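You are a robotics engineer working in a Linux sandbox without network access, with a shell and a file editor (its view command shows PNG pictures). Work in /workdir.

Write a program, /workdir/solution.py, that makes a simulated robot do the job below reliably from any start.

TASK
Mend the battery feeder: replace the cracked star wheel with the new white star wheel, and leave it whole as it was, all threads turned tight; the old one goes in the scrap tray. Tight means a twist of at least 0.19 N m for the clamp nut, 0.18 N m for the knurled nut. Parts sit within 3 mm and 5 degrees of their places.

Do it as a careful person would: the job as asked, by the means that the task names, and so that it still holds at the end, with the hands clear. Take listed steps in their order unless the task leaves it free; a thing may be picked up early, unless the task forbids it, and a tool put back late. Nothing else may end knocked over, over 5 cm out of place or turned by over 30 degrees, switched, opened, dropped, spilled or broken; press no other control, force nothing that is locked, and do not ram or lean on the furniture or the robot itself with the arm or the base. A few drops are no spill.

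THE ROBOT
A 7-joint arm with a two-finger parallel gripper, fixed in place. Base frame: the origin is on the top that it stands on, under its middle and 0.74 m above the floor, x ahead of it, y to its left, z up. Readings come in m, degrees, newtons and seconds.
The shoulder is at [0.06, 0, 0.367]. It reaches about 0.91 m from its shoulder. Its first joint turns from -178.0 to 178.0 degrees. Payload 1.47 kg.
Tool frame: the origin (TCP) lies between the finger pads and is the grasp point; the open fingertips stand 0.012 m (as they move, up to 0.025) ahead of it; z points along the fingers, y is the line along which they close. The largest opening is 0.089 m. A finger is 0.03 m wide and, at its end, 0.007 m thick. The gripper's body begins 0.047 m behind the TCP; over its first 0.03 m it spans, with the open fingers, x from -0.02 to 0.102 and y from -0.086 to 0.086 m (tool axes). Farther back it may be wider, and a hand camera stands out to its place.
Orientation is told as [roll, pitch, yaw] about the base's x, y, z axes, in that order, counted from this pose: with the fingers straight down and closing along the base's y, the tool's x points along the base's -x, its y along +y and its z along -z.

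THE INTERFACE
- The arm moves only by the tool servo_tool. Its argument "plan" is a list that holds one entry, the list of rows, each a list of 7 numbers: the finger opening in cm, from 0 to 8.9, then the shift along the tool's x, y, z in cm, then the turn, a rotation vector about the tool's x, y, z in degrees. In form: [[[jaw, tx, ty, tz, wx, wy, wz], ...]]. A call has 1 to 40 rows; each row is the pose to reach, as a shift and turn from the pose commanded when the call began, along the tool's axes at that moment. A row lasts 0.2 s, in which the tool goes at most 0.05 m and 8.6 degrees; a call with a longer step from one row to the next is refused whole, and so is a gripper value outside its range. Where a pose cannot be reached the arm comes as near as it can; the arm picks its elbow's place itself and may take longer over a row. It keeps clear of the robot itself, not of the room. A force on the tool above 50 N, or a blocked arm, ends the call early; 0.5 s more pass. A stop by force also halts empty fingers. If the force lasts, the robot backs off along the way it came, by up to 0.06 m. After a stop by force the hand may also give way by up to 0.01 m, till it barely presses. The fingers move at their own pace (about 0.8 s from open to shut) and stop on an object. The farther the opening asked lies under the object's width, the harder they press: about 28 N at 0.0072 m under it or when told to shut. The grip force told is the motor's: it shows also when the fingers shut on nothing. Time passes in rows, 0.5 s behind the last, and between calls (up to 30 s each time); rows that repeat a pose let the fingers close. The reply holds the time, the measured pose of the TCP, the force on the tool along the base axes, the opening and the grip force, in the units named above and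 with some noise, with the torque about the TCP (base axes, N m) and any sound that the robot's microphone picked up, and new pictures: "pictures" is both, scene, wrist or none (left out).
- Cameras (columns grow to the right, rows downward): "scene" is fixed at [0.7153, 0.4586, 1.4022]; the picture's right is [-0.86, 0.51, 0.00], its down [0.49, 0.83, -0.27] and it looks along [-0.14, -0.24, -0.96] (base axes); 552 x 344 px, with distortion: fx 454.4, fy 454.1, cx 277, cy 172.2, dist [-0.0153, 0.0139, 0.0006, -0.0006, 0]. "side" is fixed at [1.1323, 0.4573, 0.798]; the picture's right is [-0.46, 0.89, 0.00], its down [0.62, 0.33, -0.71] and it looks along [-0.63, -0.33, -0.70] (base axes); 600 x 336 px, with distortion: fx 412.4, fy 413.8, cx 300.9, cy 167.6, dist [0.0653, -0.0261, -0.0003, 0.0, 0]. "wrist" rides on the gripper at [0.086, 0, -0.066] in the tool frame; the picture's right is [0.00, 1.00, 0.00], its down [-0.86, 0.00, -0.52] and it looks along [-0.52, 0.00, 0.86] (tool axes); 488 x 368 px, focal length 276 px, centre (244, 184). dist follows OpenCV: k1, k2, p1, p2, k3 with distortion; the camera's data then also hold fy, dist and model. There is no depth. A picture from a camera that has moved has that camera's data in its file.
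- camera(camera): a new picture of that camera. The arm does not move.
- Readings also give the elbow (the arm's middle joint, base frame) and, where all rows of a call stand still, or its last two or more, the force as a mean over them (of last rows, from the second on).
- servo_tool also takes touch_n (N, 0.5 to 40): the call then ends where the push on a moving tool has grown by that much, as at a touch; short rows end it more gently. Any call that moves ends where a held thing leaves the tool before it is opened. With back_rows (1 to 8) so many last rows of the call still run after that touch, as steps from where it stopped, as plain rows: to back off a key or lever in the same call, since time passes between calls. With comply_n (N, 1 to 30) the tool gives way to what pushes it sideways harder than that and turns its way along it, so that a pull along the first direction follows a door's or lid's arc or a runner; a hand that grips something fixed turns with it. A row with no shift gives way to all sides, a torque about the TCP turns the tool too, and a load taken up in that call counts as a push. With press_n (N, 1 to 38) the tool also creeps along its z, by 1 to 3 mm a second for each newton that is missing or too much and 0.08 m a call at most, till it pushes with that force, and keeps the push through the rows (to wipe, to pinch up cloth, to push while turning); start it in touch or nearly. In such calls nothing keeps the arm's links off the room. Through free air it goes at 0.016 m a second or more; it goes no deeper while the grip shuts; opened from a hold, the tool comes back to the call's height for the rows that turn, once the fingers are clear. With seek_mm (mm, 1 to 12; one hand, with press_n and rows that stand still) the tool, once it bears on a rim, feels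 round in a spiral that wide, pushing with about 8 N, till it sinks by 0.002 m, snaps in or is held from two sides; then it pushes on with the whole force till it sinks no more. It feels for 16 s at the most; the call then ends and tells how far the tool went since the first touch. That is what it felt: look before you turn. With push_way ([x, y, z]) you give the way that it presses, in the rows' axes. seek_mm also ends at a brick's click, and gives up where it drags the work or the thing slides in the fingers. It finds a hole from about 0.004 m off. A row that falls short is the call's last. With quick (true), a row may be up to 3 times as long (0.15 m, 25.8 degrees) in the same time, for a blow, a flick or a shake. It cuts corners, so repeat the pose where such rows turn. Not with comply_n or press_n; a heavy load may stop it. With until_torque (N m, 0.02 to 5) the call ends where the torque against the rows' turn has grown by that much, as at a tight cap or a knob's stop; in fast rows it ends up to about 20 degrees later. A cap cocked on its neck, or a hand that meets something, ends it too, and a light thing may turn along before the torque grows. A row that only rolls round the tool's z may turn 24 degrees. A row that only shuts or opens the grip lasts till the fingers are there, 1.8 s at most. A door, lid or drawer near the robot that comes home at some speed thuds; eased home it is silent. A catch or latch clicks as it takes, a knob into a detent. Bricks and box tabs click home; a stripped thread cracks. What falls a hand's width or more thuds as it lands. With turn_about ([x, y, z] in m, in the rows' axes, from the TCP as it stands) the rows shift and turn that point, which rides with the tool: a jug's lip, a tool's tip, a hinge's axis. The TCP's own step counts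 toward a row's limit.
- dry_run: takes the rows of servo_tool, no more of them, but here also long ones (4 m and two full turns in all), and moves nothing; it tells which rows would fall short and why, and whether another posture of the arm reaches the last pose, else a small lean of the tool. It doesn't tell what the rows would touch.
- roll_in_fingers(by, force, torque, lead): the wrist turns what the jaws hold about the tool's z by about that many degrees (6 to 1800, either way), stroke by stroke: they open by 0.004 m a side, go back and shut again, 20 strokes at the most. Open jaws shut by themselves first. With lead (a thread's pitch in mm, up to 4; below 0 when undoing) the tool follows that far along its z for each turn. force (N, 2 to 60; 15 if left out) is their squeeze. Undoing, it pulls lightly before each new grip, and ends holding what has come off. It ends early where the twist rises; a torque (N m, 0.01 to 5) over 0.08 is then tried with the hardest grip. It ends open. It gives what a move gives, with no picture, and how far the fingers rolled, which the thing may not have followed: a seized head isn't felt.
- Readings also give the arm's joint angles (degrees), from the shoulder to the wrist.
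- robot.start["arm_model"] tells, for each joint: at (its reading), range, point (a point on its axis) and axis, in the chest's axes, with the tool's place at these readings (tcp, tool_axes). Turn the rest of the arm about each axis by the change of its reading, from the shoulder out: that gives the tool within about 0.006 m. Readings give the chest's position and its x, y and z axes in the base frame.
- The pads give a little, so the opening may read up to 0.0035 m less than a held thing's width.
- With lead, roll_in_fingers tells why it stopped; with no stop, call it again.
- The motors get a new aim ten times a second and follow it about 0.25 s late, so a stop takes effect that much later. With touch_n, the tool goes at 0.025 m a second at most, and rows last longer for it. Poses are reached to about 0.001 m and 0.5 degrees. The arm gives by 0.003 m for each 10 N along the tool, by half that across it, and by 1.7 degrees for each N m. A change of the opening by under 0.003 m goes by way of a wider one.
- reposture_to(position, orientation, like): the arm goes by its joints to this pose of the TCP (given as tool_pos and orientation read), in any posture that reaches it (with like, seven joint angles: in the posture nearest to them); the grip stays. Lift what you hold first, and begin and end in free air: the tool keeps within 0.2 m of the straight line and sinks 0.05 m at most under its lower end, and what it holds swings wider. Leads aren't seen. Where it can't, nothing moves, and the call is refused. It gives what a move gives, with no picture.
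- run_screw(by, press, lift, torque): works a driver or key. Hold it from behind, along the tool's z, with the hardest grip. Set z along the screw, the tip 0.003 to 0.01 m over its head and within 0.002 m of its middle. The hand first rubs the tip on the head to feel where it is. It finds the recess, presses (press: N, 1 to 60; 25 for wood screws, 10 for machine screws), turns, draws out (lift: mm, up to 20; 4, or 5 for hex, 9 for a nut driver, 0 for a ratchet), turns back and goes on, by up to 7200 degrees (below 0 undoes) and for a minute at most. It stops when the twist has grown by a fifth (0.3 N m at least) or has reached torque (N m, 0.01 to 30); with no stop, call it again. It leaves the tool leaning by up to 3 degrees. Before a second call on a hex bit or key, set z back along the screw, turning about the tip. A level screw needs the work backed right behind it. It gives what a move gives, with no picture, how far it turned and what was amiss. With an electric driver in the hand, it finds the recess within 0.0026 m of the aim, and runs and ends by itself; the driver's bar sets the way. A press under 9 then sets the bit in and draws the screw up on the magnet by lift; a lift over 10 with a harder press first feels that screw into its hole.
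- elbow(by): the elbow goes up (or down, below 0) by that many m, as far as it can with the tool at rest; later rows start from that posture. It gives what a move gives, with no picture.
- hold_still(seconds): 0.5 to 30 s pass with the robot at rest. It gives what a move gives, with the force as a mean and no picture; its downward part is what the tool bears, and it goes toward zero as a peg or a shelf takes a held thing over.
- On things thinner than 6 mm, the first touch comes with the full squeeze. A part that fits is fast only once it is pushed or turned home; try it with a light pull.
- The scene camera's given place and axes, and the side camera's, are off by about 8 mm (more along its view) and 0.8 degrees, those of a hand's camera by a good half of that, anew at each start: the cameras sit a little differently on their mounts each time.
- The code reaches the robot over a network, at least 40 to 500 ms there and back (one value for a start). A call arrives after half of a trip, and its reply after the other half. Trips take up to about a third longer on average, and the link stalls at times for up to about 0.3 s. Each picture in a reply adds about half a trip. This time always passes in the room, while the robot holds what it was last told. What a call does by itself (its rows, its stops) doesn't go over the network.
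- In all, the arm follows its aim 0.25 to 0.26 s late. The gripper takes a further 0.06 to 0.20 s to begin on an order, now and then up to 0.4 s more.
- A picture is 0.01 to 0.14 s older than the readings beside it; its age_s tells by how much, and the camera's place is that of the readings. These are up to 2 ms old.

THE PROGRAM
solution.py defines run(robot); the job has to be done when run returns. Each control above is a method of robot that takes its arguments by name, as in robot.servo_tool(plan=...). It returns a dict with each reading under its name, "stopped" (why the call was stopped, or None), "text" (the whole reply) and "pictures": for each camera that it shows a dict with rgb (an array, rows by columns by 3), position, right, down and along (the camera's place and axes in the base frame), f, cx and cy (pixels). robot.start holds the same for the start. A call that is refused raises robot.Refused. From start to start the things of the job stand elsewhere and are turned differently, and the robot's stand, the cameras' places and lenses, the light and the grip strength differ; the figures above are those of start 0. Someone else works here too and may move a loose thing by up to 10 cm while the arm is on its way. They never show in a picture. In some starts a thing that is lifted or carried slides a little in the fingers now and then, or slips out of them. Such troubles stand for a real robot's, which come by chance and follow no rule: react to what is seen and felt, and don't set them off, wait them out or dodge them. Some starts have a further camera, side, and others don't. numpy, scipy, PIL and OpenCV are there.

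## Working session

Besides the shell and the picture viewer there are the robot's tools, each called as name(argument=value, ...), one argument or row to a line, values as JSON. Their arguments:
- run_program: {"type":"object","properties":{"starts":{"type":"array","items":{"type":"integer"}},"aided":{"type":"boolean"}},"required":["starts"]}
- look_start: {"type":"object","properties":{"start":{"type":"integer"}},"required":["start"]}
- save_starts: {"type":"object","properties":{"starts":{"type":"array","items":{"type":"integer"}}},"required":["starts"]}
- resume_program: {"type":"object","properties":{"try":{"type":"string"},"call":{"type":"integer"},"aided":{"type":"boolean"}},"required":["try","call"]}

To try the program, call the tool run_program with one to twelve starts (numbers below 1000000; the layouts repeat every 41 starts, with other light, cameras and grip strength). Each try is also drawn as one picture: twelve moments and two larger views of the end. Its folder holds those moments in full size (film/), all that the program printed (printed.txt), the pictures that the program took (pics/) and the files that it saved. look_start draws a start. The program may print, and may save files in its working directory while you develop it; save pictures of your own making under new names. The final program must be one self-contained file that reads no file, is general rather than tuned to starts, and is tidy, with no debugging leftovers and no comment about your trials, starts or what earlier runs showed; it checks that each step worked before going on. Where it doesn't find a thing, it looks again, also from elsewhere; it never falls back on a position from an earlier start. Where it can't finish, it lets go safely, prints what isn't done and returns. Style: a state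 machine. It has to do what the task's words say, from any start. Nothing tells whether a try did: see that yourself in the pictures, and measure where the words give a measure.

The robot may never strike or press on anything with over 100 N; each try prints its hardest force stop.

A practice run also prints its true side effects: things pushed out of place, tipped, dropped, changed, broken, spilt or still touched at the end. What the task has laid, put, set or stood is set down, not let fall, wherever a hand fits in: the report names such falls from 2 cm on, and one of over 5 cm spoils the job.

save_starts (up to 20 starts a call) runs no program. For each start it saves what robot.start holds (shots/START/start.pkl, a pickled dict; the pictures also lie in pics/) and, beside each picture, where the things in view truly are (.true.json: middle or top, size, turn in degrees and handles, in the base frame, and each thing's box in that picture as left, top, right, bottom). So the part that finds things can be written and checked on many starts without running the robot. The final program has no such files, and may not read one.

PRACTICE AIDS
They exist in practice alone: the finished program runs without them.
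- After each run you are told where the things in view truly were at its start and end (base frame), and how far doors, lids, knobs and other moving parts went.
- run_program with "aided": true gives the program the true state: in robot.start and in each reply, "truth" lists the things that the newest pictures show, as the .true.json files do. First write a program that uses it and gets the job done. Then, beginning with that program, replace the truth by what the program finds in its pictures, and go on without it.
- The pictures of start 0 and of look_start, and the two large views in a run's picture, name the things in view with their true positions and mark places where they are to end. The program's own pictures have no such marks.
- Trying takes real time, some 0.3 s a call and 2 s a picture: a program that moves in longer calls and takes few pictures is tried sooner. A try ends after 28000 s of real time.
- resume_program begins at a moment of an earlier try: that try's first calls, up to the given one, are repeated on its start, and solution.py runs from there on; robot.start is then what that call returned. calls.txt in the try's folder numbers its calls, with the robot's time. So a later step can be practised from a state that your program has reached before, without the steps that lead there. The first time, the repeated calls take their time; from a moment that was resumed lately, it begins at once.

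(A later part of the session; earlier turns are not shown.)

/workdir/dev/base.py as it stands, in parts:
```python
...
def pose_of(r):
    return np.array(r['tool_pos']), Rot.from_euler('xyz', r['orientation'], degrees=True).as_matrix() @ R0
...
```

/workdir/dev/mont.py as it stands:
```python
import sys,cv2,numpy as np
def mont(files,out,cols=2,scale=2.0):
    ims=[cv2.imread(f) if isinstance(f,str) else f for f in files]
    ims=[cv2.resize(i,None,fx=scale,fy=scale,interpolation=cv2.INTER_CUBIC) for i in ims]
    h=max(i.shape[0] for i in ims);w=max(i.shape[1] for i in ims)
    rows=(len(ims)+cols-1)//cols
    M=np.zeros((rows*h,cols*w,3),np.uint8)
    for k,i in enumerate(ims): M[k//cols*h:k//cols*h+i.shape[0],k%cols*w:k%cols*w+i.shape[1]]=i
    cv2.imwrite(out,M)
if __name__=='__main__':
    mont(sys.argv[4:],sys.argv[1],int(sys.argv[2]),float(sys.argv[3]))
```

View /workdir/v/m.png

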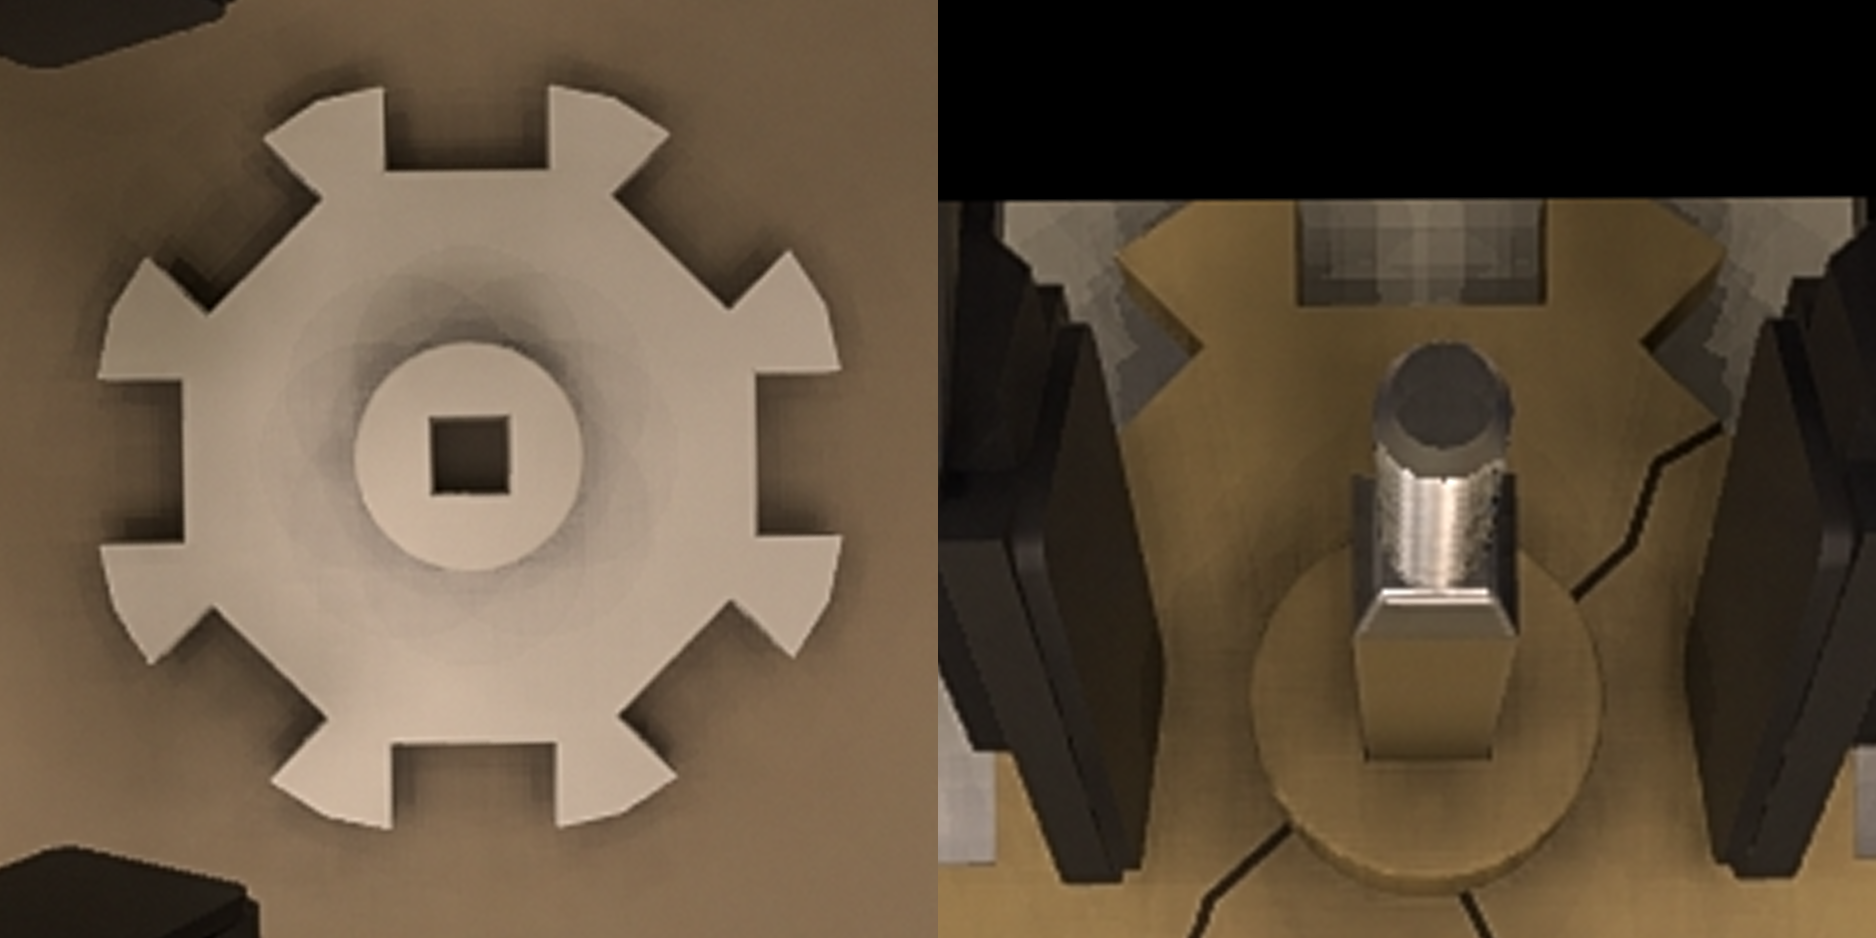

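```bash
cd /workdir; python3 - <<'EOF'
import sys; sys.path.insert(0,'dev')
from geo import *; from base import pose_of
np.set_printoptions(precision=4,suppress=True,linewidth=200)
for i in range(0,8):
    s=pickle.load(open(f'shots/{i}/start.pkl','rb')); p,R=pose_of(s); w=s['pictures']['wrist']
    print(i,R.T@(w['position']-p),R.T@w['right'],R.T@w['down'],R.T@w['along'], w['age_s'], s['arm_model']['tcp'])
for n,r,l in pickle.load(open('runs/009_start0/log.pkl','rb')):
    p,R=pose_of(l); w=r['pictures']['wrist']
    print(n,R.T@(w['position']-p),R.T@w['right'],R.T@w['along'],w['age_s'])
ims=[]
from mont import mont
for i in [4,7,9,11,12,14,35,24]:
    s=pickle.load(open(f'shots/{i}/start.pkl','rb')); ims.append(s['pictures']['wrist']['rgb'][...,::-1])
mont(ims,'v/m.png',4,1)
EOF
```

```text
0 [ 0.0865  0.0005 -0.0663] [0.001 1.    0.   ] [-0.8564  0.0008 -0.5162] [-0.5162  0.0005  0.8564] 0.132 [0.2191, 0.3495, -0.0036]
1 [ 0.0857 -0.0001 -0.0666] [-0.0016  1.      0.0005] [-0.8559 -0.0011 -0.517 ] [-0.517  -0.0012  0.8559] 0.029 [0.3907, -0.0258, -0.0118]
2 [ 0.0859  0.0003 -0.0668] [0.0002 1.     0.0008] [-0.8565  0.0006 -0.5161] [-0.5161 -0.0007  0.8565] 0.05 [0.3678, 0.1344, -0.01]
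3 [ 0.0862  0.0005 -0.0664] [-0.0009  1.     -0.0007] [-0.8556 -0.0012 -0.5177] [-0.5177  0.0001  0.8556] 0.04 [0.4447, -0.129, 0.0076]
4 [ 0.087  -0.0004 -0.0666] [ 0.0015  1.     -0.0001] [-0.8558  0.0012 -0.5173] [-0.5173  0.0009  0.8558] 0.032 [-0.0964, 0.4593, -0.0155]
5 [ 0.0861  0.0001 -0.0665] [0.001  1.     0.0006] [-0.8562  0.0012 -0.5167] [-0.5167 -0.0001  0.8562] 0.047 [-0.035, -0.4793, 0.0369]
6 [ 0.0858 -0.0002 -0.0665] [0.0002 1.     0.0009] [-0.8564  0.0006 -0.5164] [-0.5164 -0.0007  0.8564] 0.117 [0.1518, 0.4635, 0.0499]
7 [ 0.0868  0.     -0.0665] [0.0001 1.     0.0006] [-0.856   0.0004 -0.5169] [-0.5169 -0.0004  0.856 ] 0.03 [0.3892, -0.0238, 0.0618]
off [ 0.0866  0.0005 -0.0663] [-0.0002  1.     -0.0008] [-0.5168  0.0005  0.8561] 0.107
held [ 0.087   0.     -0.0667] [-0.0001  1.      0.001 ] [-0.5174 -0.0009  0.8557] 0.129
placed [ 0.0869  0.0003 -0.0664] [0.    1.    0.001] [-0.5167 -0.0008  0.8562] 0.116
disc [ 0.0869 -0.0003 -0.0665] [0.0001 1.     0.0005] [-0.5162 -0.0003  0.8565] 0.127
held [ 0.0868  0.     -0.0667] [0.0007 1.     0.0007] [-0.5163 -0.0002  0.8564] 0.114
placed [ 0.0869  0.     -0.0663] [0.0002 1.     0.0014] [-0.5173 -0.0012  0.8558] 0.118
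blue [ 0.0869  0.0001 -0.0665] [ 0.0002  1.     -0.0002] [-0.5173  0.0004  0.8558] 0.114
held [ 0.0867  0.     -0.0661] [0.0001 1.     0.0018] [-0.5175 -0.0016  0.8557] 0.118
placed [ 0.0868 -0.0002 -0.0662] [0.0005 1.     0.0015] [-0.5177 -0.0011  0.8556] 0.122
spacer [ 0.087  -0.0003 -0.0664] [ 0.0006  1.     -0.0001] [-0.5176  0.0003  0.8557] 0.102
held [ 0.087  -0.0001 -0.0665] [0.0007 1.     0.0001] [-0.5165  0.0002  0.8563] 0.13
placed [ 0.0867  0.0002 -0.0666] [0.0006 1.     0.0008] [-0.5165 -0.0004  0.8563] 0.114
cracked [ 0.087  -0.0003 -0.0668] [0.0008 1.     0.0003] [-0.5162  0.0001  0.8564] 0.123
```

View /workdir/v/m.png

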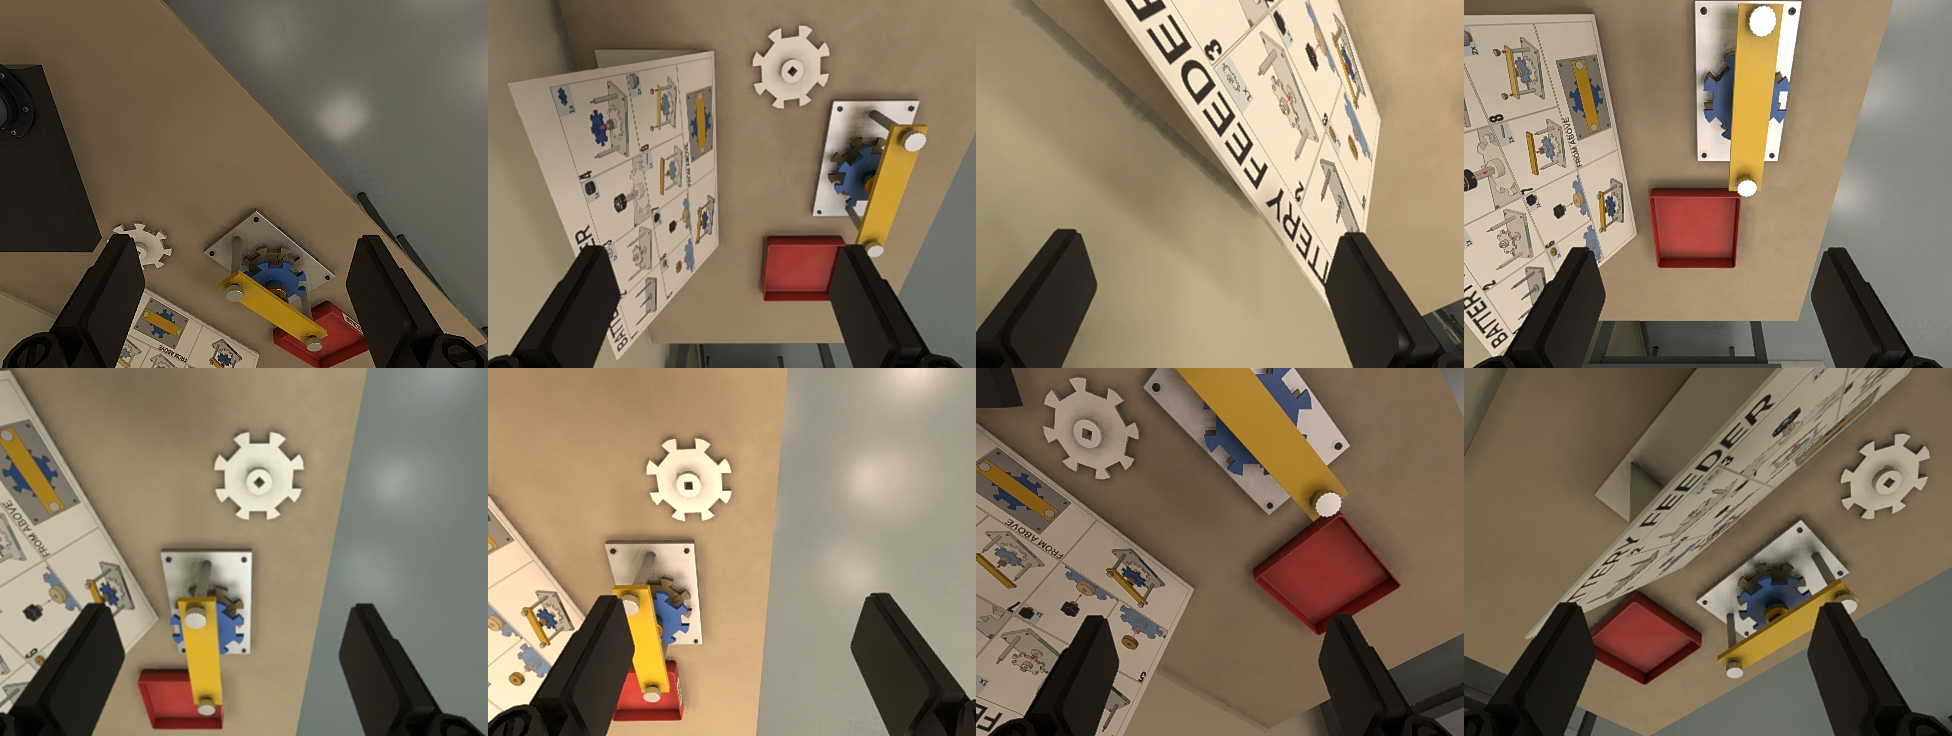

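```bash
cd /workdir; ls; ls dev runs; cat dev/base.py; cat dev/geo.py; cat dev/mont.py
```

```text
dev
pics
runs
shots
solution.py
start0
v
dev:
base.py
geo.py
mont.py

runs:
003_start0
004_start0
005_start0
006_start0
007_start0
008_start0
009_start0
010_start0
011_start0
012_start1
012_start3
012_start5
012_start8
import pickle, time
import numpy as np
from scipy.spatial.transform import Rotation as Rot
R0 = np.diag([-1.0, 1.0, -1.0])
ROOM = "joints allow a turn about the tool's z of"
def Rz(d): return Rot.from_euler('z', d, degrees=True).as_matrix()
def pose_of(r):
    return np.array(r['tool_pos']), Rot.from_euler('xyz', r['orientation'], degrees=True).as_matrix() @ R0
def down(yaw, tilt=0.0):
    return Rz(yaw) @ R0 @ Rot.from_euler('y', tilt, degrees=True).as_matrix()
class Arm:
    def __init__(s, robot, jaw=8.9):
        s.r = robot; s.last = robot.start; s.jaw = jaw; s.log = []
        s.p, s.R = pose_of(s.last); s.n = 1
    def brief(s, tag=''):
        r = s.last
        print(tag, r['time'], r['tool_pos'], r['orientation'], 'aim', np.round(s.p, 4), 'F', r.get('mean force', r['contact_force']), 'T', r['wrist_torque'], 'w', r['width'], r['finger_force'], 'j7', r['joint angles'][6], r['stopped'])
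    def rows(s, rs, free=False, **kw):
        s.last = s.r.servo_tool(plan=[[[float(x) for x in r] for r in rs]], **kw)
        q, Q = pose_of(s.last); e = np.array(rs[-1], float); s.jaw = e[0]
        st = s.last['stopped']
        if 'press_n' in kw or 'comply_n' in kw or (st and "row's line" not in st):
            s.p, s.R, s.n = q, Q, 1
        elif st:
            d = s.R @ e[1:4] / 100; w = e[4:]
            if np.linalg.norm(w) > 5: s.p, s.R, s.n = q, Q, 1
            else: s.p = s.p + d * ((q - s.p) @ d) / (d @ d)
        else:
            s.p = s.p + s.R @ e[1:4] / 100; s.R = s.R @ Rot.from_rotvec(e[4:], degrees=True).as_matrix()
            if free:
                s.n += 1; k = max(1 / s.n, 0.1)
                s.p = s.p + k * (q - s.p); s.R = s.R @ Rot.from_rotvec(k * Rot.from_matrix(s.R.T @ Q).as_rotvec()).as_matrix()
        return s.last
    def go(s, p=None, R=None, jaw=None, step=0.045, turn=8.0, hold=1, free=True, **kw):
        p = s.p if p is None else np.array(p, float)
        R = s.R if R is None else R
        if jaw is not None: s.jaw = jaw
        d = s.R.T @ (p - s.p); w = Rot.from_matrix(s.R.T @ R).as_rotvec(degrees=True)
        n = max(1, int(np.ceil(max(np.linalg.norm(d) / step, np.linalg.norm(w) / turn))))
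        assert n + hold <= 40, n
        return s.rows([[s.jaw, *(d * 100 * k / n), *(w * k / n)] for k in list(range(1, n + 1)) + [n] * hold], free=free and not kw, **kw)
    def z(s, z, **kw): return s.go([s.p[0], s.p[1], z], **kw)
    def grip(s, jaw): return s.rows([[jaw, 0, 0, 0, 0, 0, 0]])
    def roll(s, deg, jaw=None, dz=0.0, rate=23.5, pre=0, post=0, **kw):
        jaw = s.jaw if jaw is None else jaw
        n = int(np.ceil(abs(deg) / rate))
        rs = [[jaw, 0, 0, 0, 0, 0, 0]] * pre + [[jaw, 0, 0, dz * 100 * k / n, 0, 0, deg * k / n] for k in list(range(1, n + 1)) + [n] * post]
        return s.rows(rs, **kw)
    def snap(s, name, cam='wrist'):
        r = s.r.camera(camera=cam)
        s.log.append((name, r, s.last))
        pickle.dump(s.log, open('log.pkl', 'wb'))
        return r
def tr(r, names=None):
    for t in r.get('truth', []):
        if names is None or t['name'] in names: print('   ', t['name'], t.get('centre', t.get('top')), t.get('size'), t.get('yaw'), t.get('tilt'), t.get('foot_top_z'))
def setdown(a, xy, zhigh, ztouch, yaw, jaw_open, lift=0.025):
    a.z(a.p[2] + lift, step=0.008); assert not a.last['stopped'], a.last['stopped']
    a.z(zhigh, hold=2); a.snap('held')
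    a.go([*xy, zhigh], down(yaw))
    a.go([*xy, ztouch + 0.012], down(yaw), hold=1); a.brief('over')
    a.z(ztouch - 0.01, step=0.002, touch_n=4); a.brief('touch')
    a.grip(jaw_open)
    a.z(ztouch + 0.05, hold=2); r = a.snap('placed')
    a.z(0.20)
def pickup(a, xy, z, jaw, yaw=-90):
    a.z(max(a.p[2], 0.19)); a.go([*xy, 0.19], down(yaw), jaw=jaw); a.z(z + 0.02); a.z(z, step=0.005, hold=2); a.grip(0); a.brief('pick')
    a.z(z + 0.02, step=0.01); a.z(0.19)
def slide(a, xy, z0, z1, yaw, jaw):
    a.go([*xy, 0.19], down(yaw)); a.z(z0 + 0.015); a.z(z0, step=0.005); a.brief('over')
    for k in range(3):
        a.z(z1 - 0.006, step=0.003, touch_n=12); a.brief('down')
        if a.p[2] < z1 + 0.002: break
        a.rows([[0, 0, 0, 0, 0, 0, 0]] * 3, press_n=8, seek_mm=3); a.brief('seek')
    a.grip(jaw); a.z(a.p[2] + 0.04, step=0.02); a.z(0.19)
def screw(a, xy, z0, name, jaw, lead):
    a.go([*xy, 0.19], down(-90)); a.roll(-85); a.z(z0 + 0.012); a.z(z0 + 0.005, step=0.003); a.brief('over')
    a.z(z0 - 0.01, step=0.002, touch_n=5); a.brief('touch'); tr(a.snap('on'), [name])
    for k in range(10):
        push = 0.2 if k == 0 else 0
        rs = [[0, 0, 0, push, 0, 0, 0]] + [[0, 0, 0, push + lead * 0.089 * i / 14, 0, 0, 320 * i / 14] for i in range(1, 15)]
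        a.rows(rs, until_torque=0.1); a.brief('stroke'); tr(a.last, [name])
        if a.last['stopped']: break
        if k == 0:
            a.z(a.p[2] + 0.007, hold=3, free=False); a.brief('pull'); a.z(a.p[2] - 0.005, free=False)
        a.roll(-320, jaw, pre=1)
    a.rows([[0, 0, 0, 0, 0, 0, 0]] * 3); a.brief('still')
    a.grip(jaw); a.roll(-60); a.grip(0); a.brief('regrip')
    for k in range(12):
        a.roll(3, rate=3, post=2); a.brief('tight')
        if abs(a.last['wrist_torque'][2]) > 0.4: break
    a.grip(jaw); a.z(0.19); tr(a.snap('done'), [name]); a.roll(-65 - a.last['joint angles'][6])
import numpy as np, cv2, pickle, json
def project(p, X):
    X = np.asarray(X, float) - p['position']
    x = X @ p['right']; y = X @ p['down']; z = X @ p['along']
    x = x / z; y = y / z
    if 'dist' in p:
        k1, k2, p1, p2, k3 = p['dist']; r2 = x * x + y * y; g = 1 + r2 * (k1 + r2 * (k2 + r2 * k3))
        x, y = x * g + 2 * p1 * x * y + p2 * (r2 + 2 * x * x), y * g + p1 * (r2 + 2 * y * y) + 2 * p2 * x * y
    return np.stack([p['cx'] + p['f'] * x, p['cy'] + p.get('fy', p['f']) * y], -1)
def truth(i):
    th = {}
    import glob
    for f in glob.glob(f'shots/{i}/pics/*.true.json'):
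        for t in json.load(open(f))['things']:
            p = t.get('centre', t.get('top'))
            n = t['name']
            if n == 'star wheel': n = 'white' if p[2] < .03 else 'blue'
            th[n] = t
    return th
def rect(p, c, yaw, xr, yr, z, res):
    xs = np.arange(xr[0], xr[1], res); ys = np.arange(yr[1], yr[0], -res)
    X, Y = np.meshgrid(xs, ys); a = np.radians(yaw)
    W = np.stack([c[0] + X * np.cos(a) - Y * np.sin(a), c[1] + X * np.sin(a) + Y * np.cos(a), np.full_like(X, z)], -1)
    uv = project(p, W).astype(np.float32)
    return cv2.remap(p['rgb'][..., ::-1], uv[..., 0], uv[..., 1], cv2.INTER_CUBIC)
import sys,cv2,numpy as np
def mont(files,out,cols=2,scale=2.0):
    ims=[cv2.imread(f) if isinstance(f,str) else f for f in files]
    ims=[cv2.resize(i,None,fx=scale,fy=scale,interpolation=cv2.INTER_CUBIC) for i in ims]
    h=max(i.shape[0] for i in ims);w=max(i.shape[1] for i in ims)
    rows=(len(ims)+cols-1)//cols
    M=np.zeros((rows*h,cols*w,3),np.uint8)
    for k,i in enumerate(ims): M[k//cols*h:k//cols*h+i.shape[0],k%cols*w:k%cols*w+i.shape[1]]=i
    cv2.imwrite(out,M)
if __name__=='__main__':
    mont(sys.argv[4:],sys.argv[1],int(sys.argv[2]),float(sys.argv[3]))
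```

View /workdir/start0/pics/000_scene.png

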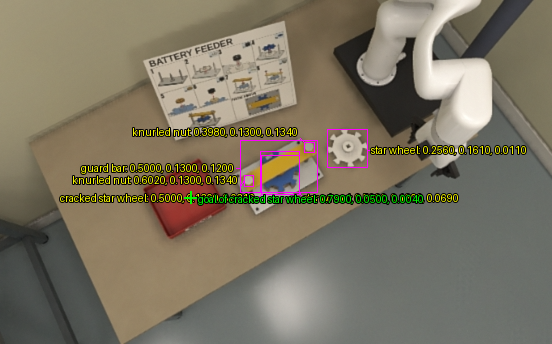

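View /workdir/start0/pics/000_side.png

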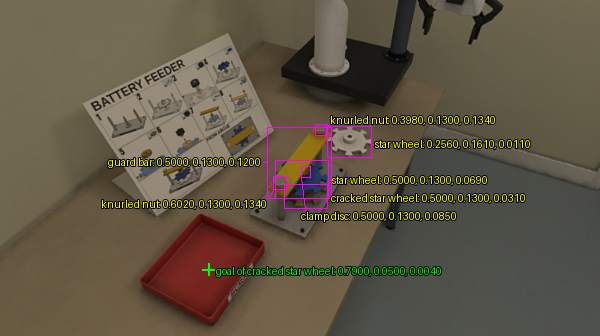

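```bash
cd /workdir; cat > dev/showlog.py <<'E'
import sys,pickle,cv2,numpy as np
sys.path.insert(0,'dev')
from mont import mont
def load(run):
    out=[]
    for e in pickle.load(open(f'runs/{run}/log.pkl','rb')):
        for k,p in e[1]['pictures'].items(): out.append((e[0],k,p,e))
    return out
if __name__=='__main__':
    L=load(sys.argv[1]); ims=[]
    for i,(n,k,p,e) in enumerate(L):
        print(i,n,k,np.round(p['position'],4),np.round(p['along'],3))
        if len(sys.argv)>4 and str(i) not in sys.argv[4:]: continue
        im=p['rgb'][...,::-1].copy(); cv2.putText(im,f'{i} {n}',(4,14),0,0.5,(0,255,0),1); ims.append(im)
    mont(ims,'v/m.png',int(sys.argv[2]),float(sys.argv[3]))
E
python3 dev/showlog.py 003_start0 3 1.2; python3 - <<'E'
import pickle
L=pickle.load(open('/workdir/runs/003_start0/log.pkl','rb'))
print(L[0][1].keys()); print({k:(v if k!='rgb' else v.shape) for k,v in L[0][1]['pictures']['wrist'].items()})
s=pickle.load(open('/workdir/shots/0/start.pkl','rb')); print(s.keys()); print(s['arm_model'])
E
```

```text
0 top wrist [0.3645 0.1292 0.4268] [ 0.517  0.    -0.856]
1 wheel wrist [0.2558 0.1607 0.1827] [ 0.017 -0.002 -1.   ]
2 feeder wrist [0.4979 0.1308 0.349 ] [-0.001  0.001 -1.   ]
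3 nut wrist [0.3118 0.1318 0.2378] [ 0.517 -0.004 -0.856]
4 n2 wrist [0.4511 0.2845 0.365 ] [ 0.002 -0.516 -0.857]
5 feederside wrist [0.5015 0.3307 0.2974] [ 0.001 -0.657 -0.754]
6 feederside2 wrist [0.4976 0.4063 0.1432] [ 0.002 -0.832 -0.554]
7 leaf wrist [0.5527 0.1172 0.3431] [-0.002 -0.723 -0.691]
8 s scene [0.7153 0.4586 1.4022] [-0.139 -0.236 -0.962]
9 s side [1.1323 0.4573 0.798 ] [-0.632 -0.332 -0.7  ]
dict_keys(['stopped', 'text', 'taken', 'truth', 'pictures'])
{'position': array([0.3645, 0.1292, 0.4268]), 'right': array([-7.e-04,  1.e+00,  1.e-04]), 'down': array([8.561e-01, 6.000e-04, 5.167e-01]), 'along': array([ 5.167e-01,  5.000e-04, -8.561e-01]), 'f': 275.9, 'cx': 244.0, 'cy': 184.0, 'age_s': 0.132, 'rgb': (368, 488, 3)}
dict_keys(['stopped', 'text', 'time', 'tool_pos', 'orientation', 'contact_force', 'wrist_torque', 'width', 'finger_force', 'joint angles', 'elbow', 'chest position', 'chest axes', 'pictures', 'arm_model'])
{'at': [59.2, -17.83, 5.63, 128.98, 1.85, 68.78, -116.1], 'range': [[-175.0, 175.0], [-116.0, 118.0], [-175.0, 175.0], [-3.0, 181.0], [-175.0, 175.0], [-95.0, 178.0], [-175.0, 175.0]], 'point': [[0.06, 0.0, 0.0], [0.06, 0.0, 0.0], [0.0141, -0.0771, 0.279], [0.0351, -0.0317, 0.295], [0.1857, 0.2813, 0.2432], [0.1857, 0.2813, 0.2432], [0.2191, 0.3495, 0.1462]], 'axis': [[0.0, 0.0, 1.0], [-0.859, 0.512, 0.0], [-0.1568, -0.2631, 0.952], [-0.9027, 0.4293, -0.0301], [0.4101, 0.8371, -0.362], [-0.898, 0.44, 0.0], [0.0, -0.0001, -1.0]], 'slides': [False, False, False, False, False, False, False], 'tcp': [0.2191, 0.3495, -0.0036], 'tool_axes': [[-1.0, 0.0, 0.0], [0.0, 1.0, -0.0001], [0.0, -0.0001, -1.0]]}
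```

View /workdir/v/m.png

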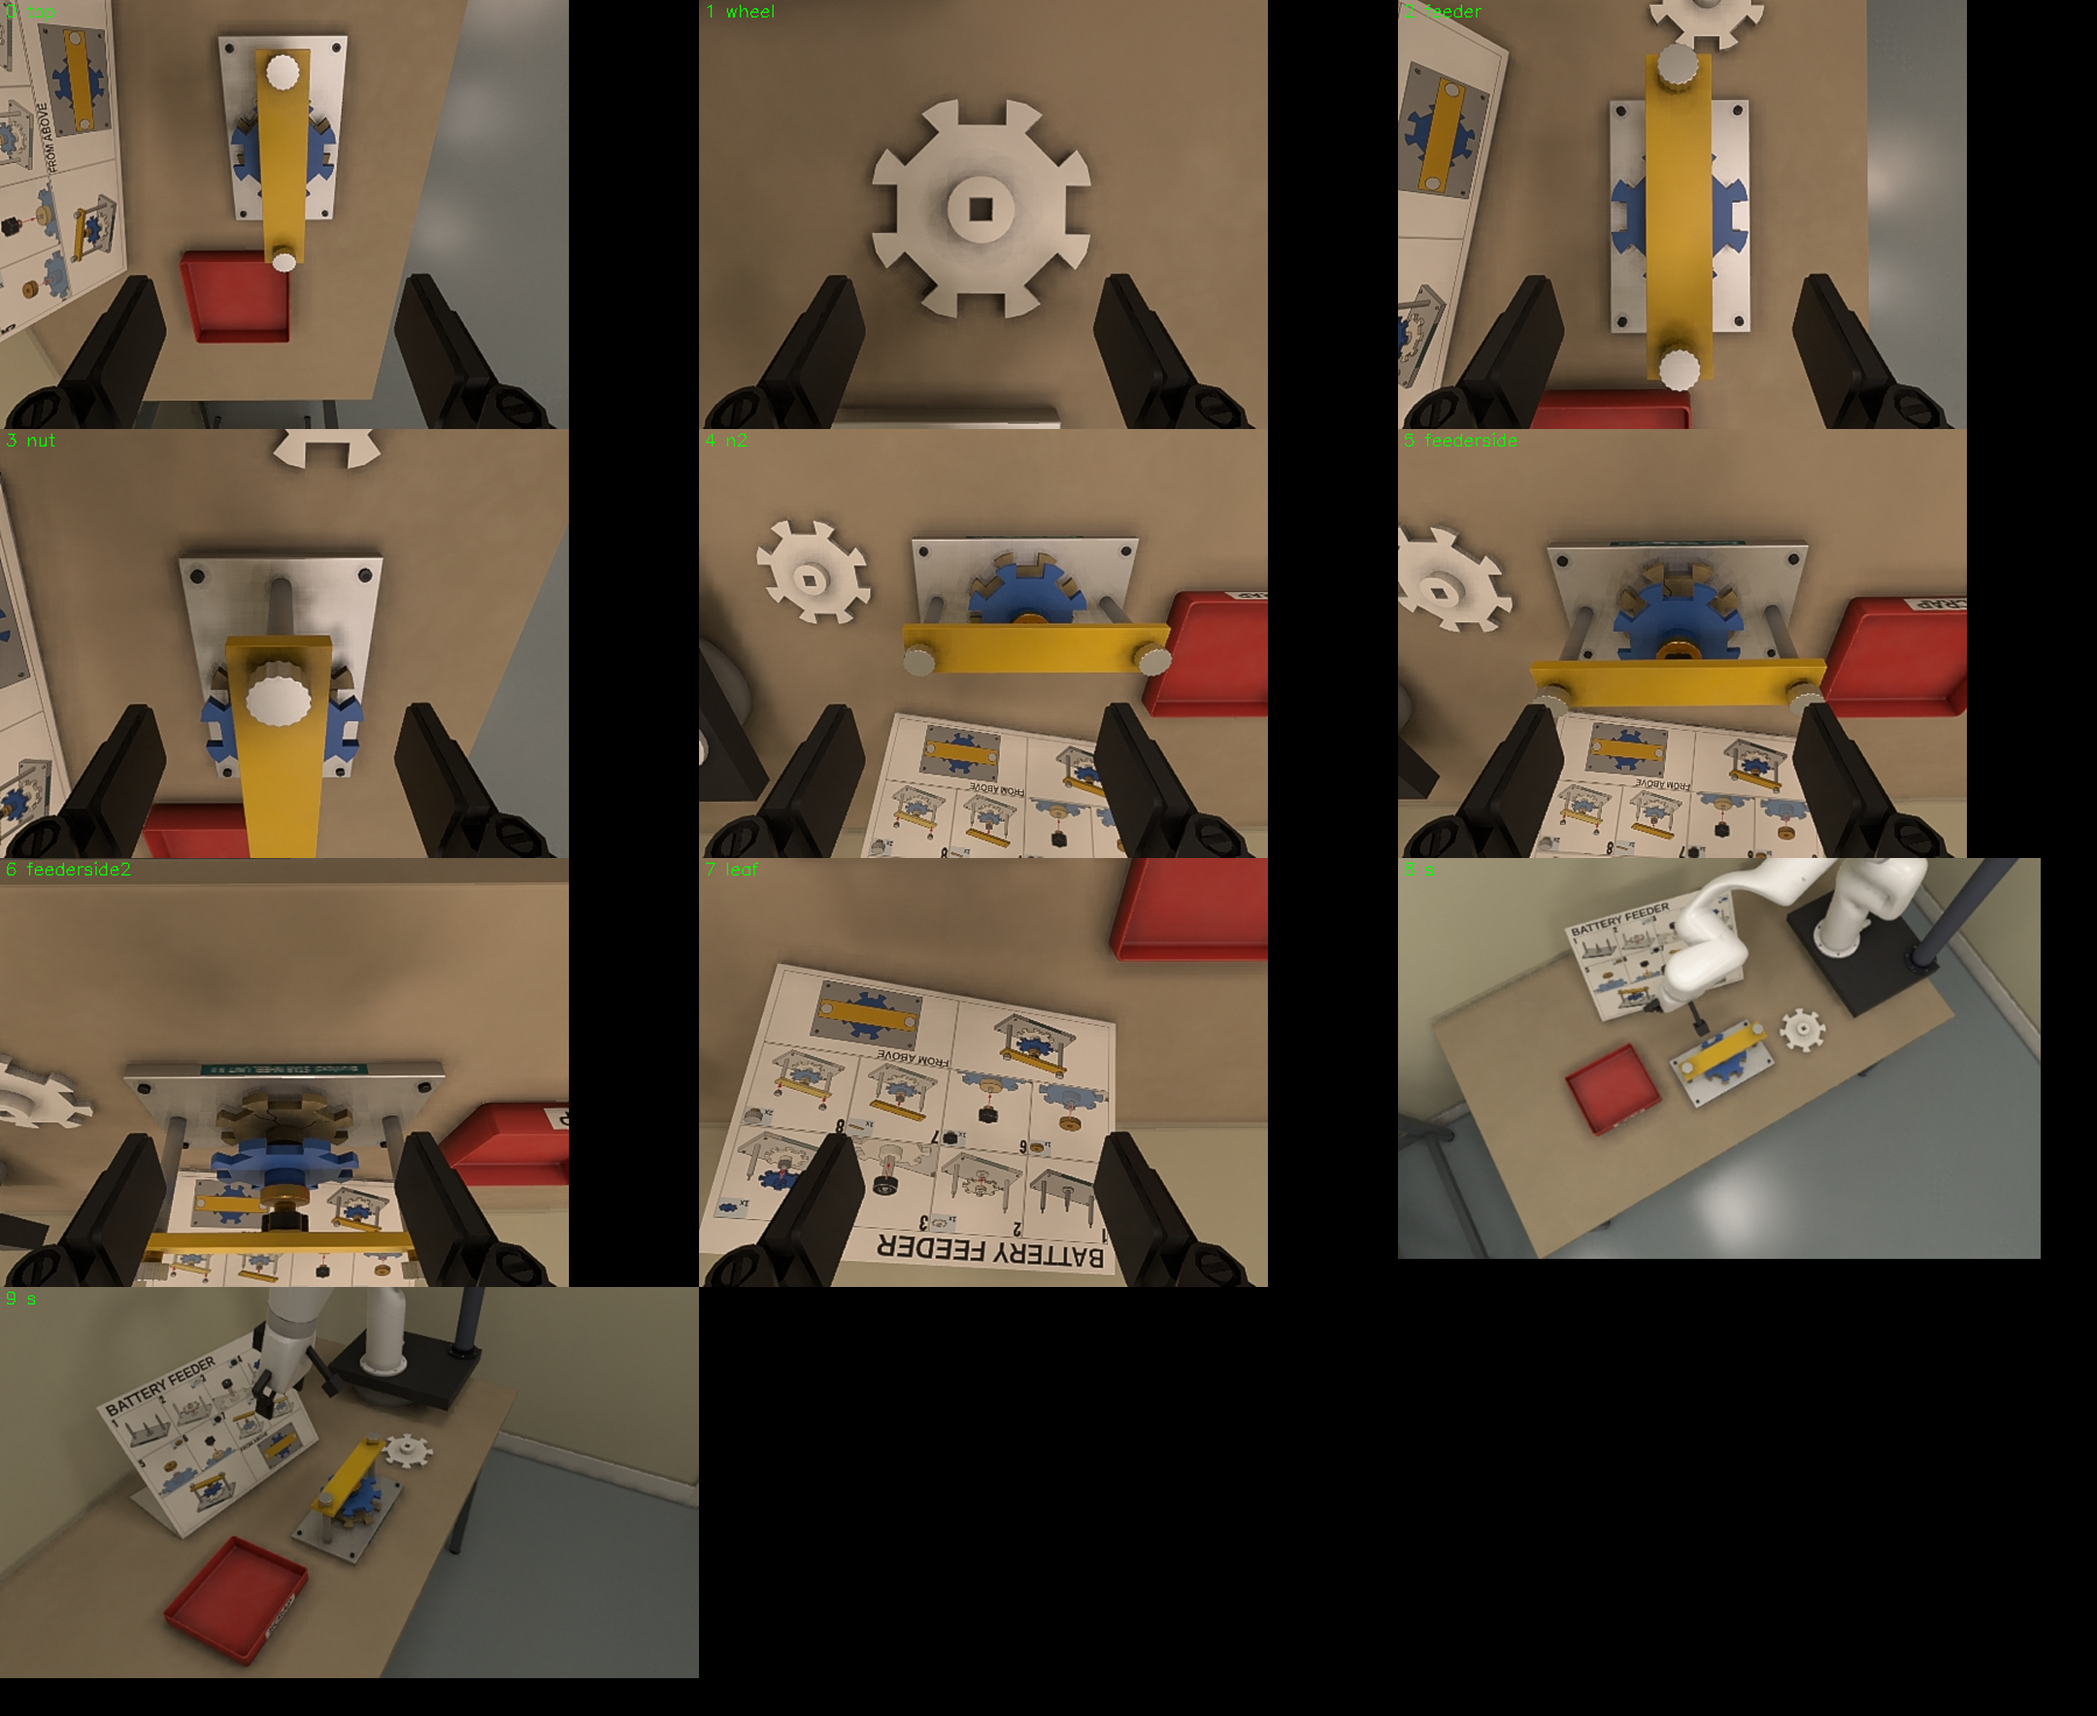

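```bash
cd /workdir; python3 dev/showlog.py 005_start0 4 1.0; cp v/m.png v/a.png; python3 dev/showlog.py 009_start0 4 1.0; cp v/m.png v/b.png;  python3 dev/showlog.py 010_start0 4 1.0; cp v/m.png v/c.png
```

```text
0 held wrist [0.3974 0.2148 0.2678] [ 0.026 -0.515 -0.857]
1 placed wrist [0.4008 0.3676 0.1434] [ 0.003 -0.514 -0.858]
2 held wrist [0.5207 0.1002 0.2656] [ 0.49   0.185 -0.852]
3 placed wrist [0.4564 0.3659 0.1415] [ 0.003 -0.516 -0.856]
4 stud wrist [0.3981 0.2163 0.2465] [-0.001 -0.517 -0.856]
5 bar wrist [0.4144 0.1312 0.2044] [ 0.515 -0.003 -0.857]
6 held wrist [0.4147 0.131  0.2651] [ 0.515 -0.003 -0.857]
7 placed wrist [0.5625 0.2799 0.1414] [ 0.521  0.    -0.853]
8 clamp wrist [0.4995 0.2184 0.2258] [ 0.003 -0.52  -0.854]
0 off wrist [0.4124 0.1303 0.1976] [ 0.517 -0.005 -0.856]
1 held wrist [0.4994 0.2174 0.2452] [ 0.004 -0.522 -0.853]
2 placed wrist [0.3289 0.3857 0.145 ] [-0.001 -0.518 -0.855]
3 disc wrist [0.4989 0.2159 0.2061] [-0.    -0.518 -0.856]
4 held wrist [0.5009 0.2171 0.249 ] [-0.    -0.518 -0.856]
5 placed wrist [0.2601 0.3872 0.1391] [ 0.    -0.517 -0.856]
6 blue wrist [0.5009 0.2188 0.2086] [ 0.    -0.517 -0.856]
7 held wrist [0.5002 0.2172 0.2658] [-0.    -0.518 -0.856]
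8 placed wrist [0.6193 0.0669 0.1515] [ 0.002 -0.518 -0.856]
9 spacer wrist [0.5009 0.2171 0.1855] [ 0.002 -0.518 -0.856]
10 held wrist [0.499  0.2183 0.2675] [-0.001 -0.518 -0.855]
11 placed wrist [0.5017 0.0764 0.1418] [-0.001 -0.518 -0.855]
12 cracked wrist [0.5001 0.2165 0.1847] [-0.001 -0.518 -0.856]
0 tilted wrist [0.5003 0.1686 0.1592] [-0.004 -0.022 -1.   ]
1 held wrist [0.5023 0.1679 0.3017] [-0.004 -0.021 -1.   ]
2 tray wrist [0.8104 0.0548 0.2512] [-0.017  0.002 -1.   ]
3 bare wrist [0.5021 0.2202 0.1964] [ 0.002 -0.513 -0.858]
4 bare2 wrist [0.4996 0.3556 0.1599] [-0.002 -0.778 -0.629]
5 held wrist [0.4997 0.2147 0.2065] [-0.004 -0.518 -0.855]
```

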